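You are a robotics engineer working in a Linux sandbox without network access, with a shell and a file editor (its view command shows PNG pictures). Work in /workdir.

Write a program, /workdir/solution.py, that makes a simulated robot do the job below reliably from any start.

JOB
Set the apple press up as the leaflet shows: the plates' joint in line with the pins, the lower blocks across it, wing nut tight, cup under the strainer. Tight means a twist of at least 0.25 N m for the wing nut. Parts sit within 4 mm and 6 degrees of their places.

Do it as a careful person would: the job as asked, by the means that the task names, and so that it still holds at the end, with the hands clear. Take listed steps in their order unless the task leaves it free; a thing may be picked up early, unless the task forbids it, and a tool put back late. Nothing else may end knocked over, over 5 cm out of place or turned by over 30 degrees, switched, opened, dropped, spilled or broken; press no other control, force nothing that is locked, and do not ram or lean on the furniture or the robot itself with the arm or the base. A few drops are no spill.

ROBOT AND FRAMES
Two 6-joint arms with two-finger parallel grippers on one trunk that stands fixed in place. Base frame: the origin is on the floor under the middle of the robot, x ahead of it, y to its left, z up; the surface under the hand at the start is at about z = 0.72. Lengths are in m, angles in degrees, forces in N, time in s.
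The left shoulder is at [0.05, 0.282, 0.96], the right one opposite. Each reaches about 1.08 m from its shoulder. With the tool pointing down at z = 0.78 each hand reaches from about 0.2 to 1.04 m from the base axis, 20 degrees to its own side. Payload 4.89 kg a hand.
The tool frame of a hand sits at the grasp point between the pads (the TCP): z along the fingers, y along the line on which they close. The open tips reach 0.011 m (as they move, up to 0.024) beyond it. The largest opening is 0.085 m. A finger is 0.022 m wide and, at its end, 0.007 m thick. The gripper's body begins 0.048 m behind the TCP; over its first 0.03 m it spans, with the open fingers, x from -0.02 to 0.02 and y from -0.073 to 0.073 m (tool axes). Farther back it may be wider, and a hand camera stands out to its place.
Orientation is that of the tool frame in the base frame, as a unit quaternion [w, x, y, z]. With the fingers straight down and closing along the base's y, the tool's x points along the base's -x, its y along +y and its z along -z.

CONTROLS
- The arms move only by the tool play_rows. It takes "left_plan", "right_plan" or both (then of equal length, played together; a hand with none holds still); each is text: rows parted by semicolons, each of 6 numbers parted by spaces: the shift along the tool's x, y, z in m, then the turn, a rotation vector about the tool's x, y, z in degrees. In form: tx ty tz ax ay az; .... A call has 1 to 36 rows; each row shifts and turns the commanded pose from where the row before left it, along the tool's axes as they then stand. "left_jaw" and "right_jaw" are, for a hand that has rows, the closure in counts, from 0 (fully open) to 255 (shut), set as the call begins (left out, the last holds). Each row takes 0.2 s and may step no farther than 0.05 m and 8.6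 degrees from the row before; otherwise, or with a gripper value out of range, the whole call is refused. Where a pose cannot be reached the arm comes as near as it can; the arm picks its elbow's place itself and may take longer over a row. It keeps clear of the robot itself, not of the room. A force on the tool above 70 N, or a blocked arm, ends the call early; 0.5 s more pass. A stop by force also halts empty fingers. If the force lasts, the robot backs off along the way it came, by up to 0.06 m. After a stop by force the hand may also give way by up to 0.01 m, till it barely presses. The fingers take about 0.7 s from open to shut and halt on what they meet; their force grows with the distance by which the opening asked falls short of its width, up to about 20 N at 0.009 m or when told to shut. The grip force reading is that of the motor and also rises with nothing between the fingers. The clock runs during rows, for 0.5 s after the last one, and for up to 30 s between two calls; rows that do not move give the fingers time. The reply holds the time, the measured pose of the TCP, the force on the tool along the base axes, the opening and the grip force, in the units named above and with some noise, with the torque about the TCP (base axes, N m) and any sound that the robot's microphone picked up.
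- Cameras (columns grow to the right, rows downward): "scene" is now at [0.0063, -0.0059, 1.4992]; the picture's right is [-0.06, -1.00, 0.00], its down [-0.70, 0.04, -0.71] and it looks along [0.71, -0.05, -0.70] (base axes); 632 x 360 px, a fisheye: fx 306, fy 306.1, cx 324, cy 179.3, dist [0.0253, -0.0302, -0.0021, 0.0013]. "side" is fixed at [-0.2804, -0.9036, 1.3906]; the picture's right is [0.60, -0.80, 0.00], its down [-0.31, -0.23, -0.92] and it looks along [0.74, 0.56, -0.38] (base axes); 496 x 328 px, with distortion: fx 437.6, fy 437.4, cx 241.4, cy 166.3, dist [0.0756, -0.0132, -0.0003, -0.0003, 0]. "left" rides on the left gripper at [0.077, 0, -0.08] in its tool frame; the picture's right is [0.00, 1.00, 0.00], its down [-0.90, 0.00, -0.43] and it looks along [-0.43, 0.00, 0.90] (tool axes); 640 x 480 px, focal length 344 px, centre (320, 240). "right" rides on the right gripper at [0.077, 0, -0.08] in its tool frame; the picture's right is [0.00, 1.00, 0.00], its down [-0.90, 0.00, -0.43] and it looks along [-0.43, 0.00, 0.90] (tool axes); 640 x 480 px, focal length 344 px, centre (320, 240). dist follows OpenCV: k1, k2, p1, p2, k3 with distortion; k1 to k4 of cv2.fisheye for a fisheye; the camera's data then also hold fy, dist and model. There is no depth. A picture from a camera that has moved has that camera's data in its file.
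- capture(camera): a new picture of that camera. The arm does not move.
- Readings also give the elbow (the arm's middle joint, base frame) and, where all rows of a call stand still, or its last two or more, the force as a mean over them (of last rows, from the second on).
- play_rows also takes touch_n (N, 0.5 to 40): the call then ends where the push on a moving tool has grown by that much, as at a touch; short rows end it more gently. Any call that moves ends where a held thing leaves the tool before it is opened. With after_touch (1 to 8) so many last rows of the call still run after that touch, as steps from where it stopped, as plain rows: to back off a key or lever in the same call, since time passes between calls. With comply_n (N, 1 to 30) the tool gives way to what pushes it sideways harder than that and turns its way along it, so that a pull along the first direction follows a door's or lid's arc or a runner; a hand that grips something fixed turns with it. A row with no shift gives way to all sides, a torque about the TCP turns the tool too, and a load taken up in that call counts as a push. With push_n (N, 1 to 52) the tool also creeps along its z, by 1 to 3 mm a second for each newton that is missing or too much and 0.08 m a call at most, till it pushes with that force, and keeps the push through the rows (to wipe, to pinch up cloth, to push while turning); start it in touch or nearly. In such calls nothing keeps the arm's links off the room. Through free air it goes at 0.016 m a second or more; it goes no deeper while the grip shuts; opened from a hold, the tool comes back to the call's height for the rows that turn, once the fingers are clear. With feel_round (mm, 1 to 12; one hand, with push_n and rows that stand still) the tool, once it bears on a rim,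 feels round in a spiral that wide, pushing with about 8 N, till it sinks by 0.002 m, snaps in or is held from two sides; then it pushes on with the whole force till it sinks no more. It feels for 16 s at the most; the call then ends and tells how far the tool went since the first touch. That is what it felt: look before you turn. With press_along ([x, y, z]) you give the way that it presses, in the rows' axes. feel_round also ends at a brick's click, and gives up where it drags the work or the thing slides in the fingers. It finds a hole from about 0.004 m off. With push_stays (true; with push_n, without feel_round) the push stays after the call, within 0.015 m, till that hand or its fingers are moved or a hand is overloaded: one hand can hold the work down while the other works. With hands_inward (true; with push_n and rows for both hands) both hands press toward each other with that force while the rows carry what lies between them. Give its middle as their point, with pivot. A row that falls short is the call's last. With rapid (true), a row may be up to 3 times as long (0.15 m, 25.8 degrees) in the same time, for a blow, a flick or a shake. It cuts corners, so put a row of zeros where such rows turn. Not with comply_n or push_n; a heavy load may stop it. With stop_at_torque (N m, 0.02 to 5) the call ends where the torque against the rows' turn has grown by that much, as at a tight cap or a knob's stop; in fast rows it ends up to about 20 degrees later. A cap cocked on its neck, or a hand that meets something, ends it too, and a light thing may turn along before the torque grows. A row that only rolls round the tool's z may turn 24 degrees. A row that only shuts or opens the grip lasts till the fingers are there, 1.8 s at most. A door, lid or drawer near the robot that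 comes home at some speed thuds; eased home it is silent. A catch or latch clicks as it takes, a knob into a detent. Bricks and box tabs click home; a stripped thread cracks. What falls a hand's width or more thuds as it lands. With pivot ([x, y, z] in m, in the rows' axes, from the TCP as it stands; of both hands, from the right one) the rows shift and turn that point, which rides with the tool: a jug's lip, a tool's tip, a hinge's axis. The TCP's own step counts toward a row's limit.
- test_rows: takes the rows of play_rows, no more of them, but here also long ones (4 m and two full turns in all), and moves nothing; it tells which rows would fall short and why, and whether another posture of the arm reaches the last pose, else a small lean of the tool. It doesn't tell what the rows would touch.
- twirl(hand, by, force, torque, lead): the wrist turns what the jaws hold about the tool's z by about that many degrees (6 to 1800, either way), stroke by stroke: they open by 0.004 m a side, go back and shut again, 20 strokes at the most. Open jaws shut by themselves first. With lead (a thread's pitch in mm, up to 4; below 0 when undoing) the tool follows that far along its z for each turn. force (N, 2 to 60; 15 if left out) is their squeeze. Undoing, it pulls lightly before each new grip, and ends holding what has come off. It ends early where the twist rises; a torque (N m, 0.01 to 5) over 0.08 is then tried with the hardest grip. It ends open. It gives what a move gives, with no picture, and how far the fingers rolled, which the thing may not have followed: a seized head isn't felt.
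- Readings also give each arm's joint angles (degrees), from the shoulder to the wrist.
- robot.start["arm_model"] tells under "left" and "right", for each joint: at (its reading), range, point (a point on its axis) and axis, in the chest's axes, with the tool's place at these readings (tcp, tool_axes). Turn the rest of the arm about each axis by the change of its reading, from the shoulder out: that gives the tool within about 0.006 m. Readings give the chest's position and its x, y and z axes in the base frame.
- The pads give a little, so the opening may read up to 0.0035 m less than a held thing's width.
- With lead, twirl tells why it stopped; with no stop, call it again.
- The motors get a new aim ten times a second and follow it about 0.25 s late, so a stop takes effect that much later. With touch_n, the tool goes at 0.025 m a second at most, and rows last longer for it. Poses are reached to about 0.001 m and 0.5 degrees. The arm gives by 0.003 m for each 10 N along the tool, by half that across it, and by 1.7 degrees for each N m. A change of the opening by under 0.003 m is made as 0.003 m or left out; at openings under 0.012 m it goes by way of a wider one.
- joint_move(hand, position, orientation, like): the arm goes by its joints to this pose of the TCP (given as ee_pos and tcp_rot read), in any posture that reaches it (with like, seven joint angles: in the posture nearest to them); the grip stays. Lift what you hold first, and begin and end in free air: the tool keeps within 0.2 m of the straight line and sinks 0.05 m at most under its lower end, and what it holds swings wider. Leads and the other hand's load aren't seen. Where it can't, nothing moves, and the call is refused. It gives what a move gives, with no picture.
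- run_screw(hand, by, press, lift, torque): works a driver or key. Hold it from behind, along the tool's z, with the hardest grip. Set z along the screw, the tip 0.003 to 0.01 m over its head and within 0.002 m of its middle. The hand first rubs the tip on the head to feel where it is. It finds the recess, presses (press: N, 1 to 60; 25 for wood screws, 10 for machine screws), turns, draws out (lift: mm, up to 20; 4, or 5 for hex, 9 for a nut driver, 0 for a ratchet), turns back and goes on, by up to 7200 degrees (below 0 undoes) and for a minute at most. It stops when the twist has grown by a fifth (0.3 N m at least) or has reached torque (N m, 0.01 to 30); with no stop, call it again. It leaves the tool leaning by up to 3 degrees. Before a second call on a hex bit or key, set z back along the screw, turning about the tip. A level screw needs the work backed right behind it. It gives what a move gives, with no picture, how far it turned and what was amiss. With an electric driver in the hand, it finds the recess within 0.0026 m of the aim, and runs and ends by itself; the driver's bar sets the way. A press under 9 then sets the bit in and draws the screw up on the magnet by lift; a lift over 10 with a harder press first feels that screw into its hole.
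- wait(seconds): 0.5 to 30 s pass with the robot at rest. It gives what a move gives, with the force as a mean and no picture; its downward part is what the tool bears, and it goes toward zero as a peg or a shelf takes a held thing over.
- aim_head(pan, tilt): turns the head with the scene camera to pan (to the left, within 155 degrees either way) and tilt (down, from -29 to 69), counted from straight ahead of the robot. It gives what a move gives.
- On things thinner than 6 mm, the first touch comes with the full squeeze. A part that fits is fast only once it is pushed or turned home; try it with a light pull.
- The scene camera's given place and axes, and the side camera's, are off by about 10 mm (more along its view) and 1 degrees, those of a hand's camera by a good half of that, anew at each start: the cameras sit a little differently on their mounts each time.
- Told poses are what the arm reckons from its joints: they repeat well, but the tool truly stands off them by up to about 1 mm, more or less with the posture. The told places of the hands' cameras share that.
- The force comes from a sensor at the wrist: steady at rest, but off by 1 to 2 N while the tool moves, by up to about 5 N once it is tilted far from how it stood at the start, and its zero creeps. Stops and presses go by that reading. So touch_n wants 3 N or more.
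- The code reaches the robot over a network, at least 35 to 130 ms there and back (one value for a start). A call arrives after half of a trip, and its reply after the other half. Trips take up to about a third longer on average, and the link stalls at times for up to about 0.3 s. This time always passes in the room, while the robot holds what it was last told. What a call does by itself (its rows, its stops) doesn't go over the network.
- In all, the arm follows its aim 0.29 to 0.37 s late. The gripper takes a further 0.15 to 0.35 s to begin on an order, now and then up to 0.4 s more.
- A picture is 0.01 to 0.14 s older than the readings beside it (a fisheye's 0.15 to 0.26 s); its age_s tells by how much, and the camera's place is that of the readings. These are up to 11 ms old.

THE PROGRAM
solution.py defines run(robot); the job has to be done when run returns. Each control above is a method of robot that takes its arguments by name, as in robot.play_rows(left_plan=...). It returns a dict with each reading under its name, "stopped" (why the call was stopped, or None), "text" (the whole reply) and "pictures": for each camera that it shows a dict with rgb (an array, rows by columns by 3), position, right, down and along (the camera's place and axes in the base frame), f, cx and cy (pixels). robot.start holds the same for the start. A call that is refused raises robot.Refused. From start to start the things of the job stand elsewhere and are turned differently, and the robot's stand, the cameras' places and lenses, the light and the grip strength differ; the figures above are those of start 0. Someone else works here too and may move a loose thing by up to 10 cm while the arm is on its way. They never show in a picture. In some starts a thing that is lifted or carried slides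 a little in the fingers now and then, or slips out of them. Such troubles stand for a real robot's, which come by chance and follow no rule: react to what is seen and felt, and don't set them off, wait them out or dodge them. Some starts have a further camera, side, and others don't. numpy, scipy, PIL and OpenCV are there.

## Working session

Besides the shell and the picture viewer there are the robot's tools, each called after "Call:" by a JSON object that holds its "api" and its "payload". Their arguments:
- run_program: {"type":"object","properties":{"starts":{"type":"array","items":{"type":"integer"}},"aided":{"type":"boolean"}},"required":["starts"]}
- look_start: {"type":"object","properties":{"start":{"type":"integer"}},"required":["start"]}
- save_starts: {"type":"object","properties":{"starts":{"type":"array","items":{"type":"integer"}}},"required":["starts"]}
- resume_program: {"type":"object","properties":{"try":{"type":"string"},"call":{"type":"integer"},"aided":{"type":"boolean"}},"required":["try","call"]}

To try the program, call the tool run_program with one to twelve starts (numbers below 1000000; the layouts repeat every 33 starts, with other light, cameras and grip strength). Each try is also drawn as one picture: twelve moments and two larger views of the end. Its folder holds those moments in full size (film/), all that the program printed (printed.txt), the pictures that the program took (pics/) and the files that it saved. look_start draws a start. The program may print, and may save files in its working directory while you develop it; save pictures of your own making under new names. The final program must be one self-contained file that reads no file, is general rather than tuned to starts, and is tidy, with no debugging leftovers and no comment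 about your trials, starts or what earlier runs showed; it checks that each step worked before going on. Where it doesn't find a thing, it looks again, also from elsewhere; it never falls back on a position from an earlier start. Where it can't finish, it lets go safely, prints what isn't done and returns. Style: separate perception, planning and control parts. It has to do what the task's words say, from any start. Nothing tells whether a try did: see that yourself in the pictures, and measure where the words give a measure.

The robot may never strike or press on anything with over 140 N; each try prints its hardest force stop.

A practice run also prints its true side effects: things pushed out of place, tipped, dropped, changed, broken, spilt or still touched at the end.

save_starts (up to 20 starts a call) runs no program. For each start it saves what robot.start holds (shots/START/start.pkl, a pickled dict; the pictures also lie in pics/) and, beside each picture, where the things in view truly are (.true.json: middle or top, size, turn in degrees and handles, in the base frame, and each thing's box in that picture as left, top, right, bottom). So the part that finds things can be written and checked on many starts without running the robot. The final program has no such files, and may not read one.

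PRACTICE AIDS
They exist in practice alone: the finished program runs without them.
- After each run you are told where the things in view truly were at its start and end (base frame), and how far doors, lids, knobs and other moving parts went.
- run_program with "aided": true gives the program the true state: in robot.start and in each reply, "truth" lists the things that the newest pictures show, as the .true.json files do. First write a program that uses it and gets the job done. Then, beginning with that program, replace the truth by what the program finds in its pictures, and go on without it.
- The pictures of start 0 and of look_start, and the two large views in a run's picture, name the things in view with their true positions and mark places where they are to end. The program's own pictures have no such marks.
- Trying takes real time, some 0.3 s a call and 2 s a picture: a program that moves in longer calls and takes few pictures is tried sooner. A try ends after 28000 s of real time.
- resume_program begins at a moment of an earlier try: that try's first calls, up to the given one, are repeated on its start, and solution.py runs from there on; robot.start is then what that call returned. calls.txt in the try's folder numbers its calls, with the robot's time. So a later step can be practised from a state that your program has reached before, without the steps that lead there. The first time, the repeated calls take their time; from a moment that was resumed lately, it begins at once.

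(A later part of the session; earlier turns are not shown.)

```bash
cd /workdir && cat src/c_edges.py src/d_search.py
```

```text
# =============================================================================
# Perception: fitting models to the edges in a picture
# =============================================================================

CAMERA_IN_TOOL = pose((0.077, 0, -0.08), np.array([[0, -0.90229, -0.43113], [1, 0, 0], [0, -0.43113, 0.90229]]))
PAINT_NAMES = list(PAINTS)
PAINT_COLOURS = np.array([PAINTS[name] or (np.nan,) * 3 for name in PAINT_NAMES])
UNKNOWN = PAINT_NAMES.index("unknown")


def mount_pose(values):
    """A camera's offset from its told place, from millimetres and degrees."""
    return pose(np.asarray(values[:3]) / 1000, values[3:6])


@dataclass
class Lens:
    """What has been learnt about a camera."""
    mount: np.ndarray = field(default_factory=lambda: np.eye(4))  # its offset from its told place
    drift: np.ndarray = field(default_factory=lambda: np.eye(4))  # takes its arm's reckoning to that of the other arm
    white: np.ndarray = None  # the table's colour in its pictures


class View:
    """A picture with its camera. gap is the opening of the hand that carries the camera, if one does."""

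    def __init__(self, picture, lens, gap=None):
        self.lens, self.gap = lens, gap
        axes = Rotation.from_matrix(np.c_[picture["right"], picture["down"], picture["along"]]).as_matrix()
        self.given = pose(picture["position"], axes)
        self.focal, self.middle = picture["f"], np.array([picture["cx"], picture["cy"]]) - 0.5
        self.rgb = picture["rgb"]
        if picture.get("model") == "fisheye":
            fisheye = self.matrix
            self.middle = np.array([450.0, 250.0])
            self.rgb = cv2.fisheye.undistortImage(self.rgb, fisheye, np.array(picture["dist"]), Knew=self.matrix,
                                                  new_size=(900, 500))
        self.size = np.array(self.rgb.shape[1::-1])

    @property
    def told(self):
        return self.lens.drift @ self.given

    @property
    def tool(self):
        return self.told @ inverse(CAMERA_IN_TOOL)

    @property
    def camera(self):
        return self.told @ self.lens.mount

    @property
    def matrix(self):
        return np.array([[self.focal, 0, self.middle[0]], [0, self.focal, self.middle[1]], [0, 0, 1.0]])

    @property
    def image(self):
        """The colours as shares of the table's."""
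        white = table_colour(self.rgb) if self.lens.white is None else self.lens.white
        return cv2.GaussianBlur(self.rgb.astype(np.float32), (0, 0), 0.6) / white.astype(np.float32)

    def pixels(self, points):
        """Pixels of points that are given in the camera's frame."""
        return self.focal * points[..., :2] / np.maximum(points[..., 2:], 1e-3) + self.middle

    def rays(self, pixels, camera):
        flat = (pixels - self.middle) / self.focal
        return unit(np.c_[flat, np.ones(len(flat))]) @ camera[:3, :3].T

    def fingers(self):
        return [] if self.gap is None else finger_bodies(self.tool, self.gap)

    def clear(self, bodies):
        """A mask of the picture: 1 away from its border, the fingers and the bodies."""
        columns, rows = self.size // 4
        pixels = np.stack(np.meshgrid(np.arange(columns), np.arange(rows)), -1).reshape(-1, 2) * 4 + 1.5
        depth, _ = cast(self.camera[:3, 3], self.rays(pixels, self.camera), [*self.fingers(), *bodies])
        free = np.isinf(depth).reshape(rows, columns) & self.rgb[:4 * rows:4, :4 * columns:4].any(2)
        free = cv2.erode(free.astype(np.float32), np.ones((3, 3)), borderValue=0)
        return cv2.resize(free, tuple(map(int, self.size)))


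def table_colour(rgb):
    """The commonest light colour of a picture."""
    pixels = rgb[::4, ::4].reshape(-1, 3).astype(float)
    lightness = pixels.min(1)
    return np.median(pixels[lightness >= np.percentile(lightness, 70)], axis=0)


def cast(eye, rays, bodies):
    """Distance and paint of what rays meet first among bodies, each a shape and a pose."""
    depth, paint = np.full(len(rays), np.inf), np.zeros(len(rays), int)
    for shape, at in bodies:
        local_eye, local_rays = carry(inverse(at), eye), rays @ at[:3, :3]
        for solid in shape:
            reach = solid.hit(local_eye, local_rays)
            nearer = reach < depth
            depth[nearer], paint[nearer] = reach[nearer], PAINT_NAMES.index(solid.paint)
    return depth, paint


def sample(image, pixels):
    pixels = pixels.astype(np.float32)
    return cv2.remap(image, pixels[..., 0], pixels[..., 1], cv2.INTER_LINEAR, borderMode=cv2.BORDER_REPLICATE)


class Trace:
    """The visible edge points of one body in one view, and the steps in colour found across them."""

    def __init__(self, view, image, camera, body, bodies, span):
        shape, at = body
        eye = camera[:3, 3]
        edges = [(*edge, k, j) for k, solid in enumerate(shape)
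                 for j, edge in enumerate(solid.edges(carry(inverse(at), eye)))]
        points, tangents = (np.vstack([edge[i] for edge in edges]) for i in (0, 1))
        source = np.vstack([np.tile(edge[2:], (len(edge[0]), 1)) for edge in edges])
        seen = carry(inverse(camera) @ at, points)
        pixels = view.pixels(seen)
        along = view.pixels(carry(inverse(camera) @ at, points + 0.001 * tangents)) - pixels
        rays = carry(at, points) - eye
        reach = np.linalg.norm(rays, axis=1)
        keep = (seen[:, 2] > 0.03) & (pixels > 4).all(1) & (pixels < view.size - 5).all(1)
        keep &= np.linalg.norm(along, axis=1) * reach > 0.0002 * view.focal
        keep[keep] = cast(eye, unit(rays[keep]), bodies)[0] > reach[keep] - 0.0008
        along = unit(along[keep])
        normals = np.c_[-along[:, 1], along[:, 0]]
        ahead, behind = (cast(eye, view.rays(pixels[keep] + s * normals, camera), bodies)[1] for s in (0.8, -0.8))
        clear = (ahead != UNKNOWN) & (behind != UNKNOWN)
        keep[keep] = clear
        self.view, self.points, self.source, self.pixels = view, points[keep], source[keep], pixels[keep]
        self.normals = normals[clear]
        self.contrast = (PAINT_COLOURS[ahead] - PAINT_COLOURS[behind])[clear]
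        self.outline = (ahead != behind)[clear]
        self.offsets = np.arange(-span - 1, span + 1.01, 0.5)
        self.steps = self.strengths = np.zeros((len(self.points), 1))
        if len(self.points):
            self.search(image, along[clear])

    def search(self, image, along):
        """Notes place and strength of every step in colour of the expected kind across each point."""
        grid = self.pixels[:, None] + self.offsets[None, :, None] * self.normals[:, None]
        profile = sum(sample(image, grid + s * along[:, None]) for s in (-1.2, 0, 1.2)) / 3
        slope = profile[:, 2:] - profile[:, :-2]
        known = np.nan_to_num(np.linalg.norm(self.contrast, axis=1)) > 0.2
        signed = np.einsum("nsc,nc->ns", slope, unit(np.nan_to_num(self.contrast)))
        response = np.where(known[:, None], signed, np.linalg.norm(slope, axis=2))
        left, mid, right = response[:, :-2], response[:, 1:-1], response[:, 2:]
        peak = (mid > left) & (mid >= right) & (mid > 0.015)
        self.steps = self.offsets[2:-2] + 0.25 * (left - right) / np.minimum(left - 2 * mid + right, -1e-9) * peak
        strength = np.where(peak, mid, 0)
        self.strengths = strength ** 2 / (strength ** 2 + 0.07 ** 2) * np.where(self.outline, 1, 0.5)[:, None]

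    def moved(self, body_in_camera):
        """How far each point has moved across its edge, in pixels."""
        return ((self.view.pixels(carry(body_in_camera, self.points)) - self.pixels) * self.normals).sum(1)

    def matches(self, moved, width):
        """The likeliest step for each point, and its weight."""
        likely = self.strengths * np.exp(-0.5 * ((self.steps - moved[:, None]) / width) ** 2)
        best = likely.argmax(1)[:, None]
        return np.take_along_axis(self.steps, best, 1)[:, 0], np.take_along_axis(likely, best, 1)[:, 0]


@dataclass
class Fit:
    values: np.ndarray
    support: float  # how much of the visible outline lies on edges of the picture, 0 to 1
    points: int  # how many outline points were visible
    traces: list


def fit_edges(views, stage, start, spread, spans, context=()):
    """Finds the values for which stage(values, view), a camera pose and bodies, agrees best with the views.

    spread tells how far each value may lie from start; spans are the search widths in pixels, round by round.
    """
    start, spread = np.array(start, float), np.array(spread, float)
    values, images = start.copy(), [view.image for view in views]

    def motions(trial):
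        staged = [stage(trial, view) for view in views]
        placed = [inverse(camera) @ at for camera, bodies in staged for _, at in bodies]
        return [trace.moved(at) for trace, at in zip(traces, placed)]

    def matched(moved, width):
        pairs = [trace.matches(part, width) for trace, part in zip(traces, moved)]
        return (np.concatenate(column) for column in zip(*pairs))

    for span in spans:
        traces = []
        for view, image in zip(views, images):
            camera, bodies = stage(values, view)
            others = [body for body in view.fingers() if not any(body[0] is shape for shape, _ in bodies)]
            traces += [Trace(view, image, camera, body, [*bodies, *context, *others], span) for body in bodies]
        cuts = np.cumsum([len(trace.points) for trace in traces])[:-1]
        slopes = np.array([np.concatenate(motions(values + 0.01 * step)) / 0.01 for step in np.diag(spread)]).T
        change = np.zeros(len(values))
        for width in np.geomspace(span / 2, max(span / 5, 0.7), 8):
            targets, weights = matched(np.split(slopes @ change, cuts), width)
            weighted = slopes.T * weights / max(1.5, width ** 2)
            change = np.linalg.solve(weighted @ slopes + np.eye(len(values)),
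                                     weighted @ targets - (values - start) / spread)
        values = values + change * spread
    _, weights = matched(motions(values), 1.2)
    outline = np.concatenate([trace.outline for trace in traces])
    return Fit(values, float(weights[outline].sum() / max(outline.sum(), 1)), int(outline.sum()), traces)


# =============================================================================
# Perception: searching pictures for things
# =============================================================================


def band(values, low, high, soft):
    return np.clip(np.minimum(values - low, high - values) / soft + 0.5, 0, 1)


def cue(paint, image):
    """How well the colours of an image agree with a paint, from 0 to 1."""
    red, green, blue = (image[..., k] + 0.01 for k in range(3))
    warm, yellow, light = (red - green) / (red + green), (green - blue) / (green + blue), (red + green + blue) / 3
    if paint == "red":
        return band(warm, 0.25, 2, 0.08)
    if paint == "brass":
        return band(yellow, 0.32, 2, 0.1) * band(warm, -0.05, 0.27, 0.06)
    if paint == "iron":
        return band(light, -1, 0.3, 0.1) * band(warm, -0.12, 0.1, 0.06)
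    if paint == "green":
        return band(warm, -1, -0.022, 0.03)
    if paint == "steel":
        return band(light, 0.2, 0.8, 0.15) * band(warm, -0.06, 0.06, 0.04) * band(yellow, -0.15, 0.08, 0.05)
    if paint == "print":
        return band(np.minimum(green, blue), -1, 0.68, 0.35)
    wood = band(warm, 0.055, 0.26, 0.04) * band(yellow, 0.07, 0.38, 0.06)
    return wood * (band(light, -1, 0.46, 0.15) if paint == "walnut" else band(light, 0.24, 2, 0.15))


def oriented_edges(image, soft):
    """Two maps of the edges in an image: the cosine and sine of twice their direction, times their strength."""
    across, along = (cv2.Sobel(image, cv2.CV_32F, *way, scale=0.125).reshape(*image.shape[:2], -1)
                     for way in ((1, 0), (0, 1)))
    xx, yy, xy = (across ** 2).mean(2), (along ** 2).mean(2), (across * along).mean(2)
    return (xx - yy) / (xx + yy + soft ** 2), 2 * xy / (xx + yy + soft ** 2)


class Area:
    """A level grid in a frame: x runs along its columns, y along its rows."""

    def __init__(self, frame, low, high, cell):
        self.cell, self.frame = cell, frame @ pose((*low, 0))
        self.size = tuple(int(n) + 1 for n in np.round(np.subtract(high, low) / cell))

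    @classmethod
    def around(cls, frame, reach, cell):
        return cls(frame, (-reach, -reach), (reach, reach), cell)

    def points(self):
        columns, rows = np.meshgrid(*map(np.arange, self.size))
        return carry(self.frame, self.cell * np.c_[columns.ravel(), rows.ravel(), np.zeros(rows.size)])


def top_of(bodies, points):
    """Height and paint of bodies as seen from straight above some points; the height is NaN beside them."""
    eye = points.mean(0) + (0, 0, 100)
    rays = unit(points - eye)
    depth, paint = cast(eye, rays, bodies)
    return np.where(np.isfinite(depth), eye[2] + np.minimum(depth, 200) * rays[:, 2], np.nan), paint


class Pattern:
    """What a thing looks like from above: weighted marks for its paints and edges, on level layers."""

    def __init__(self, bodies, paints, reach, cell, layer, edge_share=0.5, surround=0.8):
        self.cell, self.layers = cell, []
        area = Area.around(np.eye(4), reach, cell)
        height, paint = (values.reshape(area.size) for values in top_of(bodies, area.points()))
        points = area.points()[:, :2].reshape(*area.size, 2)
        nearest = height[tuple(distance_transform_edt(np.isnan(height), return_indices=True)[1])]
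        for name in paints:
            shown = (paint == PAINT_NAMES.index(name)).astype(np.float32)
            weights = shown - surround * cv2.GaussianBlur(shown, (0, 0), 4)
            weights *= (1 - edge_share) / len(paints) / weights[weights > 0].sum()
            self.add(name, points, weights, nearest, layer)
        if edge_share:
            relief = np.nan_to_num(height).astype(np.float32)
            cosine, sine = oriented_edges(np.minimum(relief, 0.004) + 0.1 * relief, 0.0005)
            weights = cosine + 1j * sine
            self.add("edge", points, weights * edge_share / np.abs(weights).sum(), cv2.dilate(relief, np.ones((3, 3))), layer)

    def add(self, name, points, weights, heights, layer):
        used = np.abs(weights) > 0.03 * np.abs(weights).max()
        levels = np.round(heights / layer)
        for level in np.unique(levels[used]):
            here = used & (levels == level)
            if np.abs(weights[here]).sum() > 0.02 * np.abs(weights).sum():
                self.layers.append((name, round(float(heights[here].mean()) / 0.003) * 0.003, points[here], weights[here]))

    def kernel(self, points, weights, yaw):
        half = int(np.ceil(np.linalg.norm(points, axis=1).max() / self.cell))
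        cells = np.round(points @ turn((0, 0, yaw))[:2, :2].T / self.cell).astype(int) + half
        kernel = np.zeros((2 * half + 1,) * 2, np.float32)
        np.add.at(kernel, (cells[:, 1], cells[:, 0]), weights)
        return kernel


class Mosaic:
    """Views laid together on level planes, without their fingers and the hiding bodies."""

    def __init__(self, views, area, hiding=()):
        self.area, self.planes, self.cues = area, {}, {}
        self.views = [(view, np.dstack([view.image, view.clear(hiding)])) for view in views]

    def plane(self, height):
        """The colours at a height over the area, and where any view shows them."""
        if height not in self.planes:
            area, total = self.area, 0
            grid = np.array([[area.cell, 0, 0], [0, area.cell, 0], [0, 0, height], [0, 0, 1]])
            xs, ys = (np.arange(n, dtype=np.float32) for n in area.size)
            for view, layers in self.views:
                warp = view.matrix @ (inverse(view.camera) @ area.frame)[:3] @ grid
                laid = cv2.warpPerspective(layers, warp, area.size, flags=cv2.INTER_LINEAR | cv2.WARP_INVERSE_MAP)
                ahead = np.add.outer(warp[2, 1] * ys, warp[2, 0] * xs) > -warp[2, 2]
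                x, y, z = map(float, carry(inverse(area.frame), view.camera[:3, 3]))
                squared = np.add.outer((area.cell * ys - y) ** 2, (area.cell * xs - x) ** 2) + (height - z) ** 2
                weight = cv2.blur(laid[..., 3], (7, 7)) * laid[..., 3] ** 2 * ahead / squared ** 4
                laid[..., 3] = 1
                total = total + laid * weight[..., None]
            self.planes[height] = total[..., :3] / np.maximum(total[..., 3:], 1e-12), total[..., 3] > 1e-6
        return self.planes[height]

    def cue(self, name, height):
        if (name, height) not in self.cues:
            image, seen = self.plane(height)
            inner = cv2.erode(seen.astype(np.float32), np.ones((3, 3)))
            maps = oriented_edges(image, 0.025) if name == "edge" else [cue(name, image)]
            self.cues[name, height] = [one * inner for one in maps]
        return self.cues[name, height]

    def sweep(self, pattern, yaws, count, spacing):
        """The best few places for a pattern, as scores and poses on the area."""
        scores = np.zeros((len(yaws), *self.area.size[::-1]), np.float32)
        for score, yaw in zip(scores, yaws):
            for name, height, points, weights in pattern.layers:
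                turned = weights * np.exp(2j * np.radians(yaw)) if name == "edge" else weights
                for values, part in zip(self.cue(name, height), (turned.real, turned.imag)):
                    score += cv2.filter2D(values, -1, pattern.kernel(points, part, yaw), borderType=cv2.BORDER_CONSTANT)
        best, found = scores.max(0), []
        for _ in range(count):
            _, score, _, (column, row) = cv2.minMaxLoc(best)
            yaw = yaws[scores[:, row, column].argmax()]
            found.append((score, self.area.frame @ upright(self.area.cell * column, self.area.cell * row, 0, yaw)))
            cv2.circle(best, (column, row), int(spacing / self.area.cell), -1, -1)
        return found
```

```bash
cd /workdir && cat src/e_scene.py src/f_reach.py
```

```text
# =============================================================================
# Perception: what is where
# =============================================================================

TABLE_HEIGHT = 0.72
WORK_LOW, WORK_HIGH = np.array([-0.57, -0.35]), np.array([0.67, 0.42])  # the table top, in the press's frame
PRESS_SCORE, LEAFLET_SCORE = 0.38, 0.36  # the least scores at which they count as found
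RESTS = {  # how each thing can rest on a level surface, and the turn after which it looks the same; the usual way first
    **{kind: [(np.eye(4), PERIODS.get(kind, 0))] for kind in COUNTS},
    "pin": [(pose((0, 0, 0.004)), 0), (pose((-0.035, 0, 0.003), (0, 85, 0)), 360)],
}


def nudged(at, values, centre):
    """A pose, shifted by millimetres and turned about a point by degrees."""
    return pose(centre + np.asarray(values[:3]) / 1000, values[3:6]) @ pose(-centre) @ at


@cache
def pattern_of(kind, rest=0):
    if kind == "press":
        return Pattern([(PRESS, np.eye(4))], ["red", "oak"], 0.26, 0.006, 0.03, edge_share=0)
    if kind == "leaflet":
        return Pattern(leaflet_bodies(np.eye(4)), ["print"], 0.27, 0.008, 0.015, edge_share=0, surround=1.05)
    return Pattern([(SHAPES[kind], RESTS[kind][rest][0])], [SHAPES[kind][0].paint], 0.09, 0.002, 0.008)


def find_press(views, near=None):
    """The score and rough pose of the press: anywhere before the robot, or near a pose."""
    if near is None:
        area, yaws = Area(upright(z=TABLE_HEIGHT), (0, -1.1), (1.4, 1.1), 0.006), np.arange(0, 360, 10)
    else:
        area, yaws = Area.around(near, 0.3, 0.006), np.arange(-10, 11, 2)
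    return Mosaic(views, area).sweep(pattern_of("press"), yaws, 1, 0.1)[0]


def find_leaflet(views, press):
    """The score and pose of the leaflet, which stands behind the press."""
    mosaic = Mosaic(views, Area(press, (-0.7, -0.1), (0.8, 0.6), 0.008), [(PRESS, press)])
    return mosaic.sweep(pattern_of("leaflet"), np.arange(-40, 41, 3), 1, 0.1)[0]


def best_shift(view, bodies, context, shifts):
    """Of some shifts of bodies along the camera's axes, the one that lays their outlines best on the picture's edges."""
    image, camera = view.image, view.camera
    traces = [Trace(view, image, camera, body, [*bodies, *context], 1) for body in bodies]
    points = np.vstack([carry(inverse(camera) @ at, trace.points) for trace, (_, at) in zip(traces, bodies)])
    angles = 2 * np.radians(bearing(np.vstack([trace.normals for trace in traces])))
    edges = cv2.GaussianBlur(np.dstack(oriented_edges(image, 0.02)), (0, 0), 1.3)
    scores = [(sample(edges, view.pixels(points + some[:, None])) * np.c_[np.cos(angles), np.sin(angles)]).sum((1, 2))
              for some in np.array_split(shifts, len(shifts) // 4000 + 1)]
    return shifts[np.concatenate(scores).argmax()]


def pads_of(view):
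    return [(PAD, at) for at in finger_poses(view.tool, view.gap)]


def calibrate_by_pads(view):
    """Finds the place of a hand's camera on its mount from its own finger pads."""
    toward = unit(carry(inverse(CAMERA_IN_TOOL), (0, 0, 0)))
    steps = lattice(np.arange(-0.013, 0.0131, 0.0007), np.arange(-0.013, 0.0131, 0.0007), np.arange(-0.027, 0.027, 0.0015))
    view.lens.mount = np.eye(4)
    shift = best_shift(view, pads_of(view), view.fingers(), steps @ np.array([(1, 0, 0), (0, 1, 0), toward]))
    fit = fit_edges([view], lambda values, view: (view.told @ mount_pose(values), pads_of(view)),
                    [*(-1000 * shift), 0, 0, 0], [2, 2, 2, 0.4, 0.4, 0.4], [5, 3, 2])
    view.lens.mount = mount_pose(fit.values)
    return fit


def calibrate_by_press(views, press):
    """Fits the mount of a hand's camera together with the press. Returns the pose of the press and the fit."""
    lens = views[0].lens

    def placed(values):
        return nudged(press, [*values[6:9], 0, 0, values[9]], press[:3, 3])

    def stage(values, view):
        return view.told @ mount_pose(values), [(PRESS, placed(values)), *pads_of(view)]

    start = [*(1000 * lens.mount[:3, 3]), *turn_of(lens.mount), 0, 0, 0, 0]
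    fit = fit_edges(views, stage, start, [1.5, 1.5, 1.5, 0.6, 0.6, 0.6, 8, 8, 3, 3], [14, 8, 4, 2.5])
    lens.mount = mount_pose(fit.values)
    return placed(fit.values), fit


def colour_match(view, body, context):
    """How well a body's colours agree with a view, and how large a share of the body the view shows."""
    shape, at = body
    corners = view.pixels(carry(inverse(view.camera) @ at, corners_of(shape)))
    low, high = corners.min(0), corners.max(0)
    pixels = lattice(*np.linspace(low, high, 28).T)
    eye, rays = view.camera[:3, 3], view.rays(pixels, view.camera)
    depth, paint = cast(eye, rays, [body])
    shown = (depth < cast(eye, rays, [*context, *view.fingers()])[0]) & ((pixels > 0) & (pixels < view.size - 1)).all(1)
    main = shown & (paint == PAINT_NAMES.index(shape[0].paint))
    if main.sum() < 4:
        return 0.0, 0.0
    share = main.sum() / (paint == PAINT_NAMES.index(shape[0].paint)).sum()
    return float(cue(shape[0].paint, sample(view.image, pixels[main][None])).mean()), float(share)


@dataclass
class Sighting:
    at: np.ndarray
    support: float
    colour: float

    @property
    def score(self):
        return self.support * self.colour ** 0.5


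def views_of(views, body, context, count=3):
    """The nearest few views that show a good part of a body."""
    middle = carry(body[1], middle_of(body[0]))
    ahead = [view for view in views if unit(carry(inverse(view.camera), middle))[2] > 0.6]
    ahead.sort(key=lambda view: length(view.camera[:3, 3] - middle))
    return list(itertools.islice((view for view in ahead if colour_match(view, body, context)[1] > 0.4), count))


def sight(views, kind, at, context, spread, spans, frame=np.eye(4), centre=None):
    """Fits a thing near a pose. spread is in millimetres and degrees, along the axes of a frame."""
    shape, local = SHAPES[kind], inverse(frame) @ at
    centre = carry(local, middle_of(shape) if centre is None else centre)
    fit = fit_edges(views, lambda values, view: (view.camera, [(shape, frame @ nudged(local, values, centre))]),
                    np.zeros(6), spread, spans, context)
    at = frame @ nudged(local, fit.values, centre)
    colour = max(colour_match(view, (shape, at), context)[0] for view in views)
    return Sighting(at, fit.support if fit.points >= 12 else 0.0, colour)


def sight_held(view, kind, held, contact, context):
    """Fits a part in the fingers, between which it may have slid or swung. Returns its pose in the tool's frame."""
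    at = view.tool @ held
    across = view.tool[:3, 1]
    ahead = unit(np.cross(across, at[:3, 2]))
    frame = pose(rotation=np.c_[ahead, across, np.cross(ahead, across)])
    swivel = 3 if kind == "plate" else 0.4
    firm = sight([view], kind, at, context, (0.3, 0.25, 0.1, 0.3, 0.1, swivel), [4, 2.5], frame, contact)
    slid = sight([view], kind, at, context, (4, 0.3, 4, 0.5, 6, swivel), [16, 9, 5, 2.5], frame, contact)
    best = slid if slid.support > firm.support + 0.2 else firm
    print("held", kind, [(round(s.support, 2), ((inverse(at) @ s.at)[:3, 3] * 1e3).round(1).tolist(), turn_of(inverse(at) @ s.at).round(1).tolist()) for s in (firm, slid)])
    return inverse(view.tool) @ best.at


def overlap(a, b):
    """Whether two bodies take up the same room."""
    def inner_points(shape, at):
        return carry(at, 0.7 * corners_of(shape[:1]) + 0.3 * middle_of(shape[:1]))
    return min(distance_to(a, inner_points(*b)).min(), distance_to(b, inner_points(*a)).min()) < -0.0005


@dataclass(eq=False)
class Part:
    kind: str
    at: np.ndarray = None  # None while its place is not known, or a hand holds it
    last: np.ndarray = None  # the point at which it was last known to be
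    seat: object = None

    @property
    def body(self):
        return SHAPES[self.kind], self.at

    def distance(self, at):
        """How far a pose is from where the part was last known to be."""
        return 9.0 if self.last is None else length(self.last - at[:3, 3])

    def lose(self, place=None):
        self.last, self.at, self.seat = self.at[:3, 3] if place is None else place, None, None


class Scene:
    """What is known of the press, the leaflet and the parts."""

    ON_TABLE = (6, 6, 0.4, 0.2, 0.2, 8)
    GOOD = 0.33

    def __init__(self, press):
        self.press, self.leaflet = press, None
        self.parts = [Part(kind) for kind, count in COUNTS.items() for _ in range(count)]

    def fixtures(self):
        return [(PRESS, self.press), *([] if self.leaflet is None else leaflet_bodies(self.leaflet)[:1])]

    def bodies(self, but=None):
        return self.fixtures() + [part.body for part in self.parts if part.at is not None and part is not but]

    def loose(self, kind=None):
        return [part for part in self.parts if part.at is not None and part.seat is None and kind in (None, part.kind)]

    def missing(self, kind=None):
        return [part for part in self.parts if part.at is None and kind in (None, part.kind)]

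    def in_view(self, views, point, reach):
        """The loose parts near a point that some views ought to show."""
        return [part for part in self.loose()
                if length(part.at[:2, 3] - point[:2]) < reach and views_of(views, part.body, self.bodies(part))]

    def detect(self, views, area, doubted=()):
        """Searches an area for the missing parts, and for some whose places are in doubt."""
        hints = [(part.kind, part.at) for part in doubted]
        for part in doubted:
            part.lose()
        mosaic = Mosaic(views, area, self.fixtures())
        for kind, rest in [(kind, rest) for rest in (0, 1) for kind in COUNTS if rest < len(RESTS[kind])]:
            if self.missing(kind):
                lying, period = RESTS[kind][rest]
                yaws = np.arange(0, max(period, 1), 12)
                seeds = mosaic.sweep(pattern_of(kind, rest), yaws, len(self.missing(kind)) + 3, 0.02)
                self.adopt(kind, [at @ lying for score, at in seeds if score > 0.15], views, self.ON_TABLE,
                           [at for name, at in hints if name == kind and rest == 0])

    def adopt(self, kind, seeds, views, spread, hints=()):
        """Takes the seeds that fit best for the missing parts of a kind. Hints are earlier poses: glare cannot refute them."""
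        def taken(at):
            return any(overlap((SHAPES[kind], at), part.body) for part in self.parts
                       if part.at is not None and {kind, part.kind} != {"pin", "holder"})

        context, sightings = self.bodies(), []
        for index, at in enumerate([*hints, *seeds]):
            showing = [] if taken(at) else views_of(views, (SHAPES[kind], at), context)
            if showing:
                seen = sight(showing, kind, at, context, spread, [9, 5, 2.5])
                if index < len(hints) and apart(seen.at, at) < 0.004:
                    seen.colour = max(seen.colour, 0.8)
                sightings.append(seen)
        for seen in sorted(sightings, key=lambda seen: -seen.score):
            if seen.score > self.GOOD and self.missing(kind) and not taken(seen.at):
                min(self.missing(kind), key=lambda part: part.distance(seen.at)).at = seen.at
# =============================================================================
# Planning: reach and clearance
# =============================================================================

POINTING_DOWN = np.diag([-1.0, 1.0, -1.0])
ROOM_LOW, ROOM_HIGH = np.array([-0.76, -2.0]), np.array([2.0, 0.53])  # where the arms may be, in the press's frame
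TRUNK = [box("unknown", (-0.15, 0.17), (-0.52, 0.52), (0, 0.99), 0)], np.eye(4)


def tool_pose(place, yaw=0.0, pitch=0.0):
    """A tool pointing down with its camera behind it as seen along yaw, tipped forward by pitch."""
    return pose(place, turn((0, 0, yaw)) @ turn((0, -pitch, 0)) @ POINTING_DOWN)


def tip_pose(tip, yaw, pitch, gap):
    """The tool pose that brings the middle between the finger tips to a point."""
    return tool_pose(tip, yaw, pitch) @ pose((0, 0, -tip_reach(gap)))


def yaw_and_tilt(tool):
    """A tool's turn about the vertical, and the rotation vector of what remains."""
    rotation = tool[:3, :3] @ POINTING_DOWN
    _, _, z, w = Rotation.from_matrix(rotation).as_quat()
    yaw = wrapped(2 * np.degrees(np.arctan2(z, w)))
    return yaw, turn_of(turn((0, 0, -yaw)) @ rotation)


def gripper_cloud(gap):
    """Points on the gripper in the tool's frame; the fourth column is the room that each needs."""
    side, tip = gap / 2, tip_reach(gap)

    def bar(half_width, a, b, count, room):
        stations = np.linspace(a, b, count)
        return [(x, s * y, z, room) for x in np.linspace(-half_width, half_width, 3) for y, z in stations for s in (1, -1)]

    pads = lattice(np.linspace(-0.011, 0.011, 5), (side, side + 0.007, -side, -side - 0.007),
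                   tip - np.array([0, 0.008, 0.02, 0.0375]), [0.001])
    return np.vstack([
        pads,
        bar(0.009, (side + 0.0135, tip - 0.0065), (side + 0.0135, tip - 0.042), 4, 0.0015),
        bar(0.0135, (side + 0.02, tip - 0.042), (side + 0.032, tip - 0.048), 2, 0.003),
        bar(0.017, (side + 0.036, tip - 0.056), (0.074, -0.075), 4, 0.005),
        bar(0.017, (0.072, -0.09), (0.045, -0.1), 3, 0.005),
        bar(0.0195, (side + 0.002, tip - 0.046), (0.004, -0.05), 4, 0.003),
        [(*(r * heading(a)), z, 0.008) for r, z in ((0.0375, -0.095), (0.0375, -0.12), (0.04, -0.15), (0.042, -0.18))
         for a in range(0, 360, 30)],
        lattice((-0.057, -0.04), (-0.017, 0, 0.017), (-0.125, -0.105, -0.085), [0.006]),
        lattice((0.05, 0.066, 0.082, 0.099), (-0.02, 0, 0.02), (-0.119, -0.1, -0.08), [0.006])])


def load_cloud(shape, held):
    """Points on a held thing, in the tool's frame."""
    corners = corners_of(shape)
    edges = [points for solid in shape if isinstance(solid, Prism) for points, _ in solid.rims]
    points = np.vstack([corners, np.vstack(edges)[::3]]) if edges else corners
    return np.c_[carry(held, points), np.full(len(points), 0.001)]


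def spread_out(tools, cloud):
    """A cloud at each of several tool poses."""
    points = np.einsum("nij,mj->nmi", tools[:, :3, :3], cloud[:, :3]) + tools[:, None, :3, 3]
    return np.concatenate([points, np.broadcast_to(cloud[:, 3:], (len(tools), len(cloud), 1))], axis=2)


class Kinematics:
    """One arm in its elbow-up posture."""

    UPPER, FORE = 0.425, 0.392

    def __init__(self, model, chest):
        points, axes, tcp = np.array(model["point"]), np.array(model["axis"]), np.array(model["tcp"])
        self.base = np.array(chest) + points[0]
        self.sense = float(np.sign(axes[0, 2]))
        self.offset = float((points[5] - points[0]) @ axes[1])
        self.wrist = float((points[5] - tcp) @ axes[5]) * self.sense
        self.hand = float((tcp - points[5]) @ np.array(model["tool_axes"])[:, 2])

    def swing(self, tools):
        wrist = tools[:, :2, 3] - self.hand * tools[:, :2, 2] - self.base[:2]
        return bearing(wrist) - np.degrees(np.arcsin(np.clip(self.offset / np.linalg.norm(wrist, axis=1), -1, 1)))

    def solve(self, tools):
        """For tool poses: the strain of each (infinite if out of reach), the wrist's roll, and balls along the arm."""
        wrist = tools[:, :3, 3] - self.hand * tools[:, :3, 2] - self.base
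        swing, flat = self.swing(tools), np.zeros(len(tools))
        ahead, left = np.c_[heading(swing), flat], np.c_[heading(swing + 90), flat]
        link = unit(np.cross(tools[:, :3, 2], left))
        knuckle = wrist - self.wrist * link
        out, rise = (knuckle * ahead).sum(1), knuckle[:, 2]
        cosine = np.clip((out ** 2 + rise ** 2 - self.UPPER ** 2 - self.FORE ** 2) / (2 * self.UPPER * self.FORE), -1, 1)
        bend = np.degrees(np.arccos(cosine))
        lift = np.arctan2(out, rise) - np.arctan2(self.FORE * np.sqrt(1 - cosine ** 2), self.UPPER + self.FORE * cosine)
        roll = np.degrees(np.arctan2((tools[:, :3, 1] * link).sum(1), -(tools[:, :3, 0] * link).sum(1)))
        sideways = np.abs((tools[:, :3, 2] * left).sum(1))
        reached = (bend > 14) & (bend < 146) & (np.abs(roll) < 168) & (sideways < 0.85) & (out > 0.08) & (lift > -1.0)
        strain = (np.maximum(36 - bend, 0) / 14) ** 2 + (np.maximum(bend - 130, 0) / 12) ** 2 + 0.6 * (roll / 130) ** 2
        elbow = self.UPPER * (np.sin(lift)[:, None] * ahead + np.outer(np.cos(lift), (0, 0, 1)))
        forearm_end = knuckle - 0.95 * self.offset * left
        chain = [elbow + share * (forearm_end - elbow) for share in np.linspace(0, 1, 10)]
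        chain += [(forearm_end + knuckle) / 2, knuckle, (knuckle + wrist) / 2, wrist, wrist + 0.04 * tools[:, :3, 2]]
        chain += [share * elbow + self.offset * left for share in (0.6, 0.8, 1.0)]
        balls = np.stack(chain, 1) + self.base
        return np.where(reached, strain, np.inf), roll, np.concatenate([balls, np.full((*balls.shape[:2], 1), 0.066)], 2)


def home_pose(kinematics, press):
    """Where an arm waits: drawn in, high, and turned aside from the press as far as the walls allow."""
    angles = bearing(press[:2, 3]) - kinematics.sense * np.array([40, 30, 20, 10, 0])
    homes = np.array([tool_pose((*(kinematics.base[:2] + 0.35 * heading(angle)), TABLE_HEIGHT + 0.39),
                                angle - 22 * kinematics.sense) for angle in angles])
    clear = Obstacles(press, []).clearance(kinematics.solve(homes)[2] + (0, 0, 0, 0.04)) > 0
    return homes[clear.argmax() if clear.any() else -1]


def parked_body(kinematics, home):
    """The room that a waiting arm takes up."""
    balls = kinematics.solve(home[None])[2][0, :, :3]
    return [Round("unknown", 0.11, z - 0.11, z + 0.11, at=(x, y), spacing=0)
            for x, y, z in [*balls[:-3:3], *balls[-3:], home[:3, 3] + (0, 0, 0.08)]], np.eye(4)


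class Obstacles:
    """The table, the walls and some bodies."""

    FAR = 0.012

    def __init__(self, press, bodies):
        self.press, self.floor, self.bodies = press, press[2, 3], bodies
        self.boxes = [carry(at, corners_of(shape)) for shape, at in bodies]
        self.boxes = [(corners.min(0), corners.max(0)) for corners in self.boxes]

    def clearance(self, clouds):
        """The least room left around each of several clouds, up to FAR."""
        points, room = clouds[..., :3].reshape(-1, 3), clouds[..., 3].ravel()
        level = carry(inverse(self.press), points)
        walls = np.minimum(level[:, :2] - ROOM_LOW, ROOM_HIGH - level[:, :2]).min(1)
        gaps = np.minimum(walls, level[:, 2] + np.where(room <= 0.001, 0.0002, 0)) - room
        gaps[(room <= 0.0015) & (gaps > 0)] = self.FAR
        for body, (low, high) in zip(self.bodies, self.boxes):
            near = np.flatnonzero(np.maximum(low - points, points - high).max(1) < room + self.FAR)
            if len(near):
                gaps[near] = np.minimum(gaps[near], distance_to(body, points[near]) - room[near])
        return np.minimum(gaps.reshape(len(clouds), -1).min(1), self.FAR)

    @cached_property
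    def relief(self):
        """A map of the heights that a travelling hand has to stay over."""
        area = Area(self.press, (-0.9, -0.6), (0.9, 0.7), 0.005)
        points = area.points()
        heights = np.full(len(points), self.floor)
        for body, (low, high) in zip(self.bodies, self.boxes):
            near = np.flatnonzero(np.maximum(low - points, points - high)[:, :2].max(1) < 0.005)
            if len(near):
                heights[near] = np.fmax(heights[near], top_of([body], points[near])[0])
        heights = heights.reshape(area.size[::-1]).astype(np.float32)
        return area, [cv2.dilate(heights, cv2.getStructuringElement(cv2.MORPH_ELLIPSE, (n, n))) for n in (9, 27)]

    def shortfall(self, clouds, least):
        """How far each cloud has to rise to pass over everything, and over the least height."""
        area, (fine, coarse) = self.relief
        cells = np.round(carry(inverse(area.frame), clouds[..., :3])[..., :2] / area.cell).astype(int)
        columns, rows = np.clip(cells, 0, np.array(area.size) - 1).transpose(2, 0, 1)
        room = clouds[..., 3]
        ground = np.where(room > 0.03, coarse[rows, columns], fine[rows, columns])
        return (np.maximum(ground + 0.012, self.floor + least) + room - clouds[..., 2]).max(1)


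def sweep_between(kinematics, start, end, bow):
    """Poses from start to end on an arc round the shoulder, bowed inward, with the wrist within its range."""
    ends = np.array([start, end])
    offsets = ends[:, :2, 3] - kinematics.base[:2]
    swings, (yaws, tilts) = kinematics.swing(ends), zip(*map(yaw_and_tilt, ends))
    values = np.c_[np.linalg.norm(offsets, axis=1), bearing(offsets), ends[:, 2, 3],
                   swings + wrapped(np.array(yaws) - swings), np.array(tilts)]
    change = np.abs(values[1] - values[0])
    count = int(max((length(end[:3, 3] - start[:3, 3]) + 2 * bow) / 0.02, length(change[3:]) / 6)) + 2
    poses = []
    for share in np.linspace(0, 1, count):
        out, angle, z, yaw, *tilt = values[0] + share * (values[1] - values[0])
        place = kinematics.base[:2] + (out - bow * np.sin(np.pi * share) ** 0.7) * heading(angle)
        poses.append(pose((*place, z), turn((0, 0, yaw)) @ turn(tilt) @ POINTING_DOWN))
    return np.array(poses)


def plan_travel(kinematics, obstacles, start, end, cloud, least, stay_low=False):
    """Poses from start to end over the obstacles and at least so high over the table, or None."""
    best, least_cost = None, np.inf
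    for bow in (0, 0.06, 0.14, 0.24):
        tools = sweep_between(kinematics, start, end, bow)
        steps = np.linalg.norm(np.diff(tools[:, :2, 3], axis=0), axis=1)
        run = np.r_[0, np.cumsum(steps)]
        if stay_low:
            tools[1:-1, 2, 3] = min(start[2, 3], end[2, 3])
        for _ in range(3):
            clouds = np.concatenate([spread_out(tools, cloud), kinematics.solve(tools)[2]], axis=1)
            needed = tools[:, 2, 3] + np.maximum(obstacles.shortfall(clouds, least), 0)
            needed = (needed - 2.0 * np.abs(run[:, None] - run)).max(1)
            tools[:, 2, 3] = np.minimum(np.maximum.accumulate(needed), np.maximum.accumulate(needed[::-1])[::-1])
        strain, roll, balls = kinematics.solve(tools)
        cost = run[-1] + 2 * tools[:, 2, 3].max() + 0.02 * strain.max()
        if cost < least_cost and np.abs(np.diff(roll)).max() < 40:
            if obstacles.clearance(np.concatenate([spread_out(tools, cloud), balls], axis=1)).min() > 0:
                best, least_cost = tools, cost
                if tools[:, 2, 3].max() <= max(tools[0, 2, 3], tools[-1, 2, 3]):
                    break
    return None if best is None else [best[0], best[0], *best[1:-1:1 if stay_low else 2], best[-1], best[-1], end]
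```

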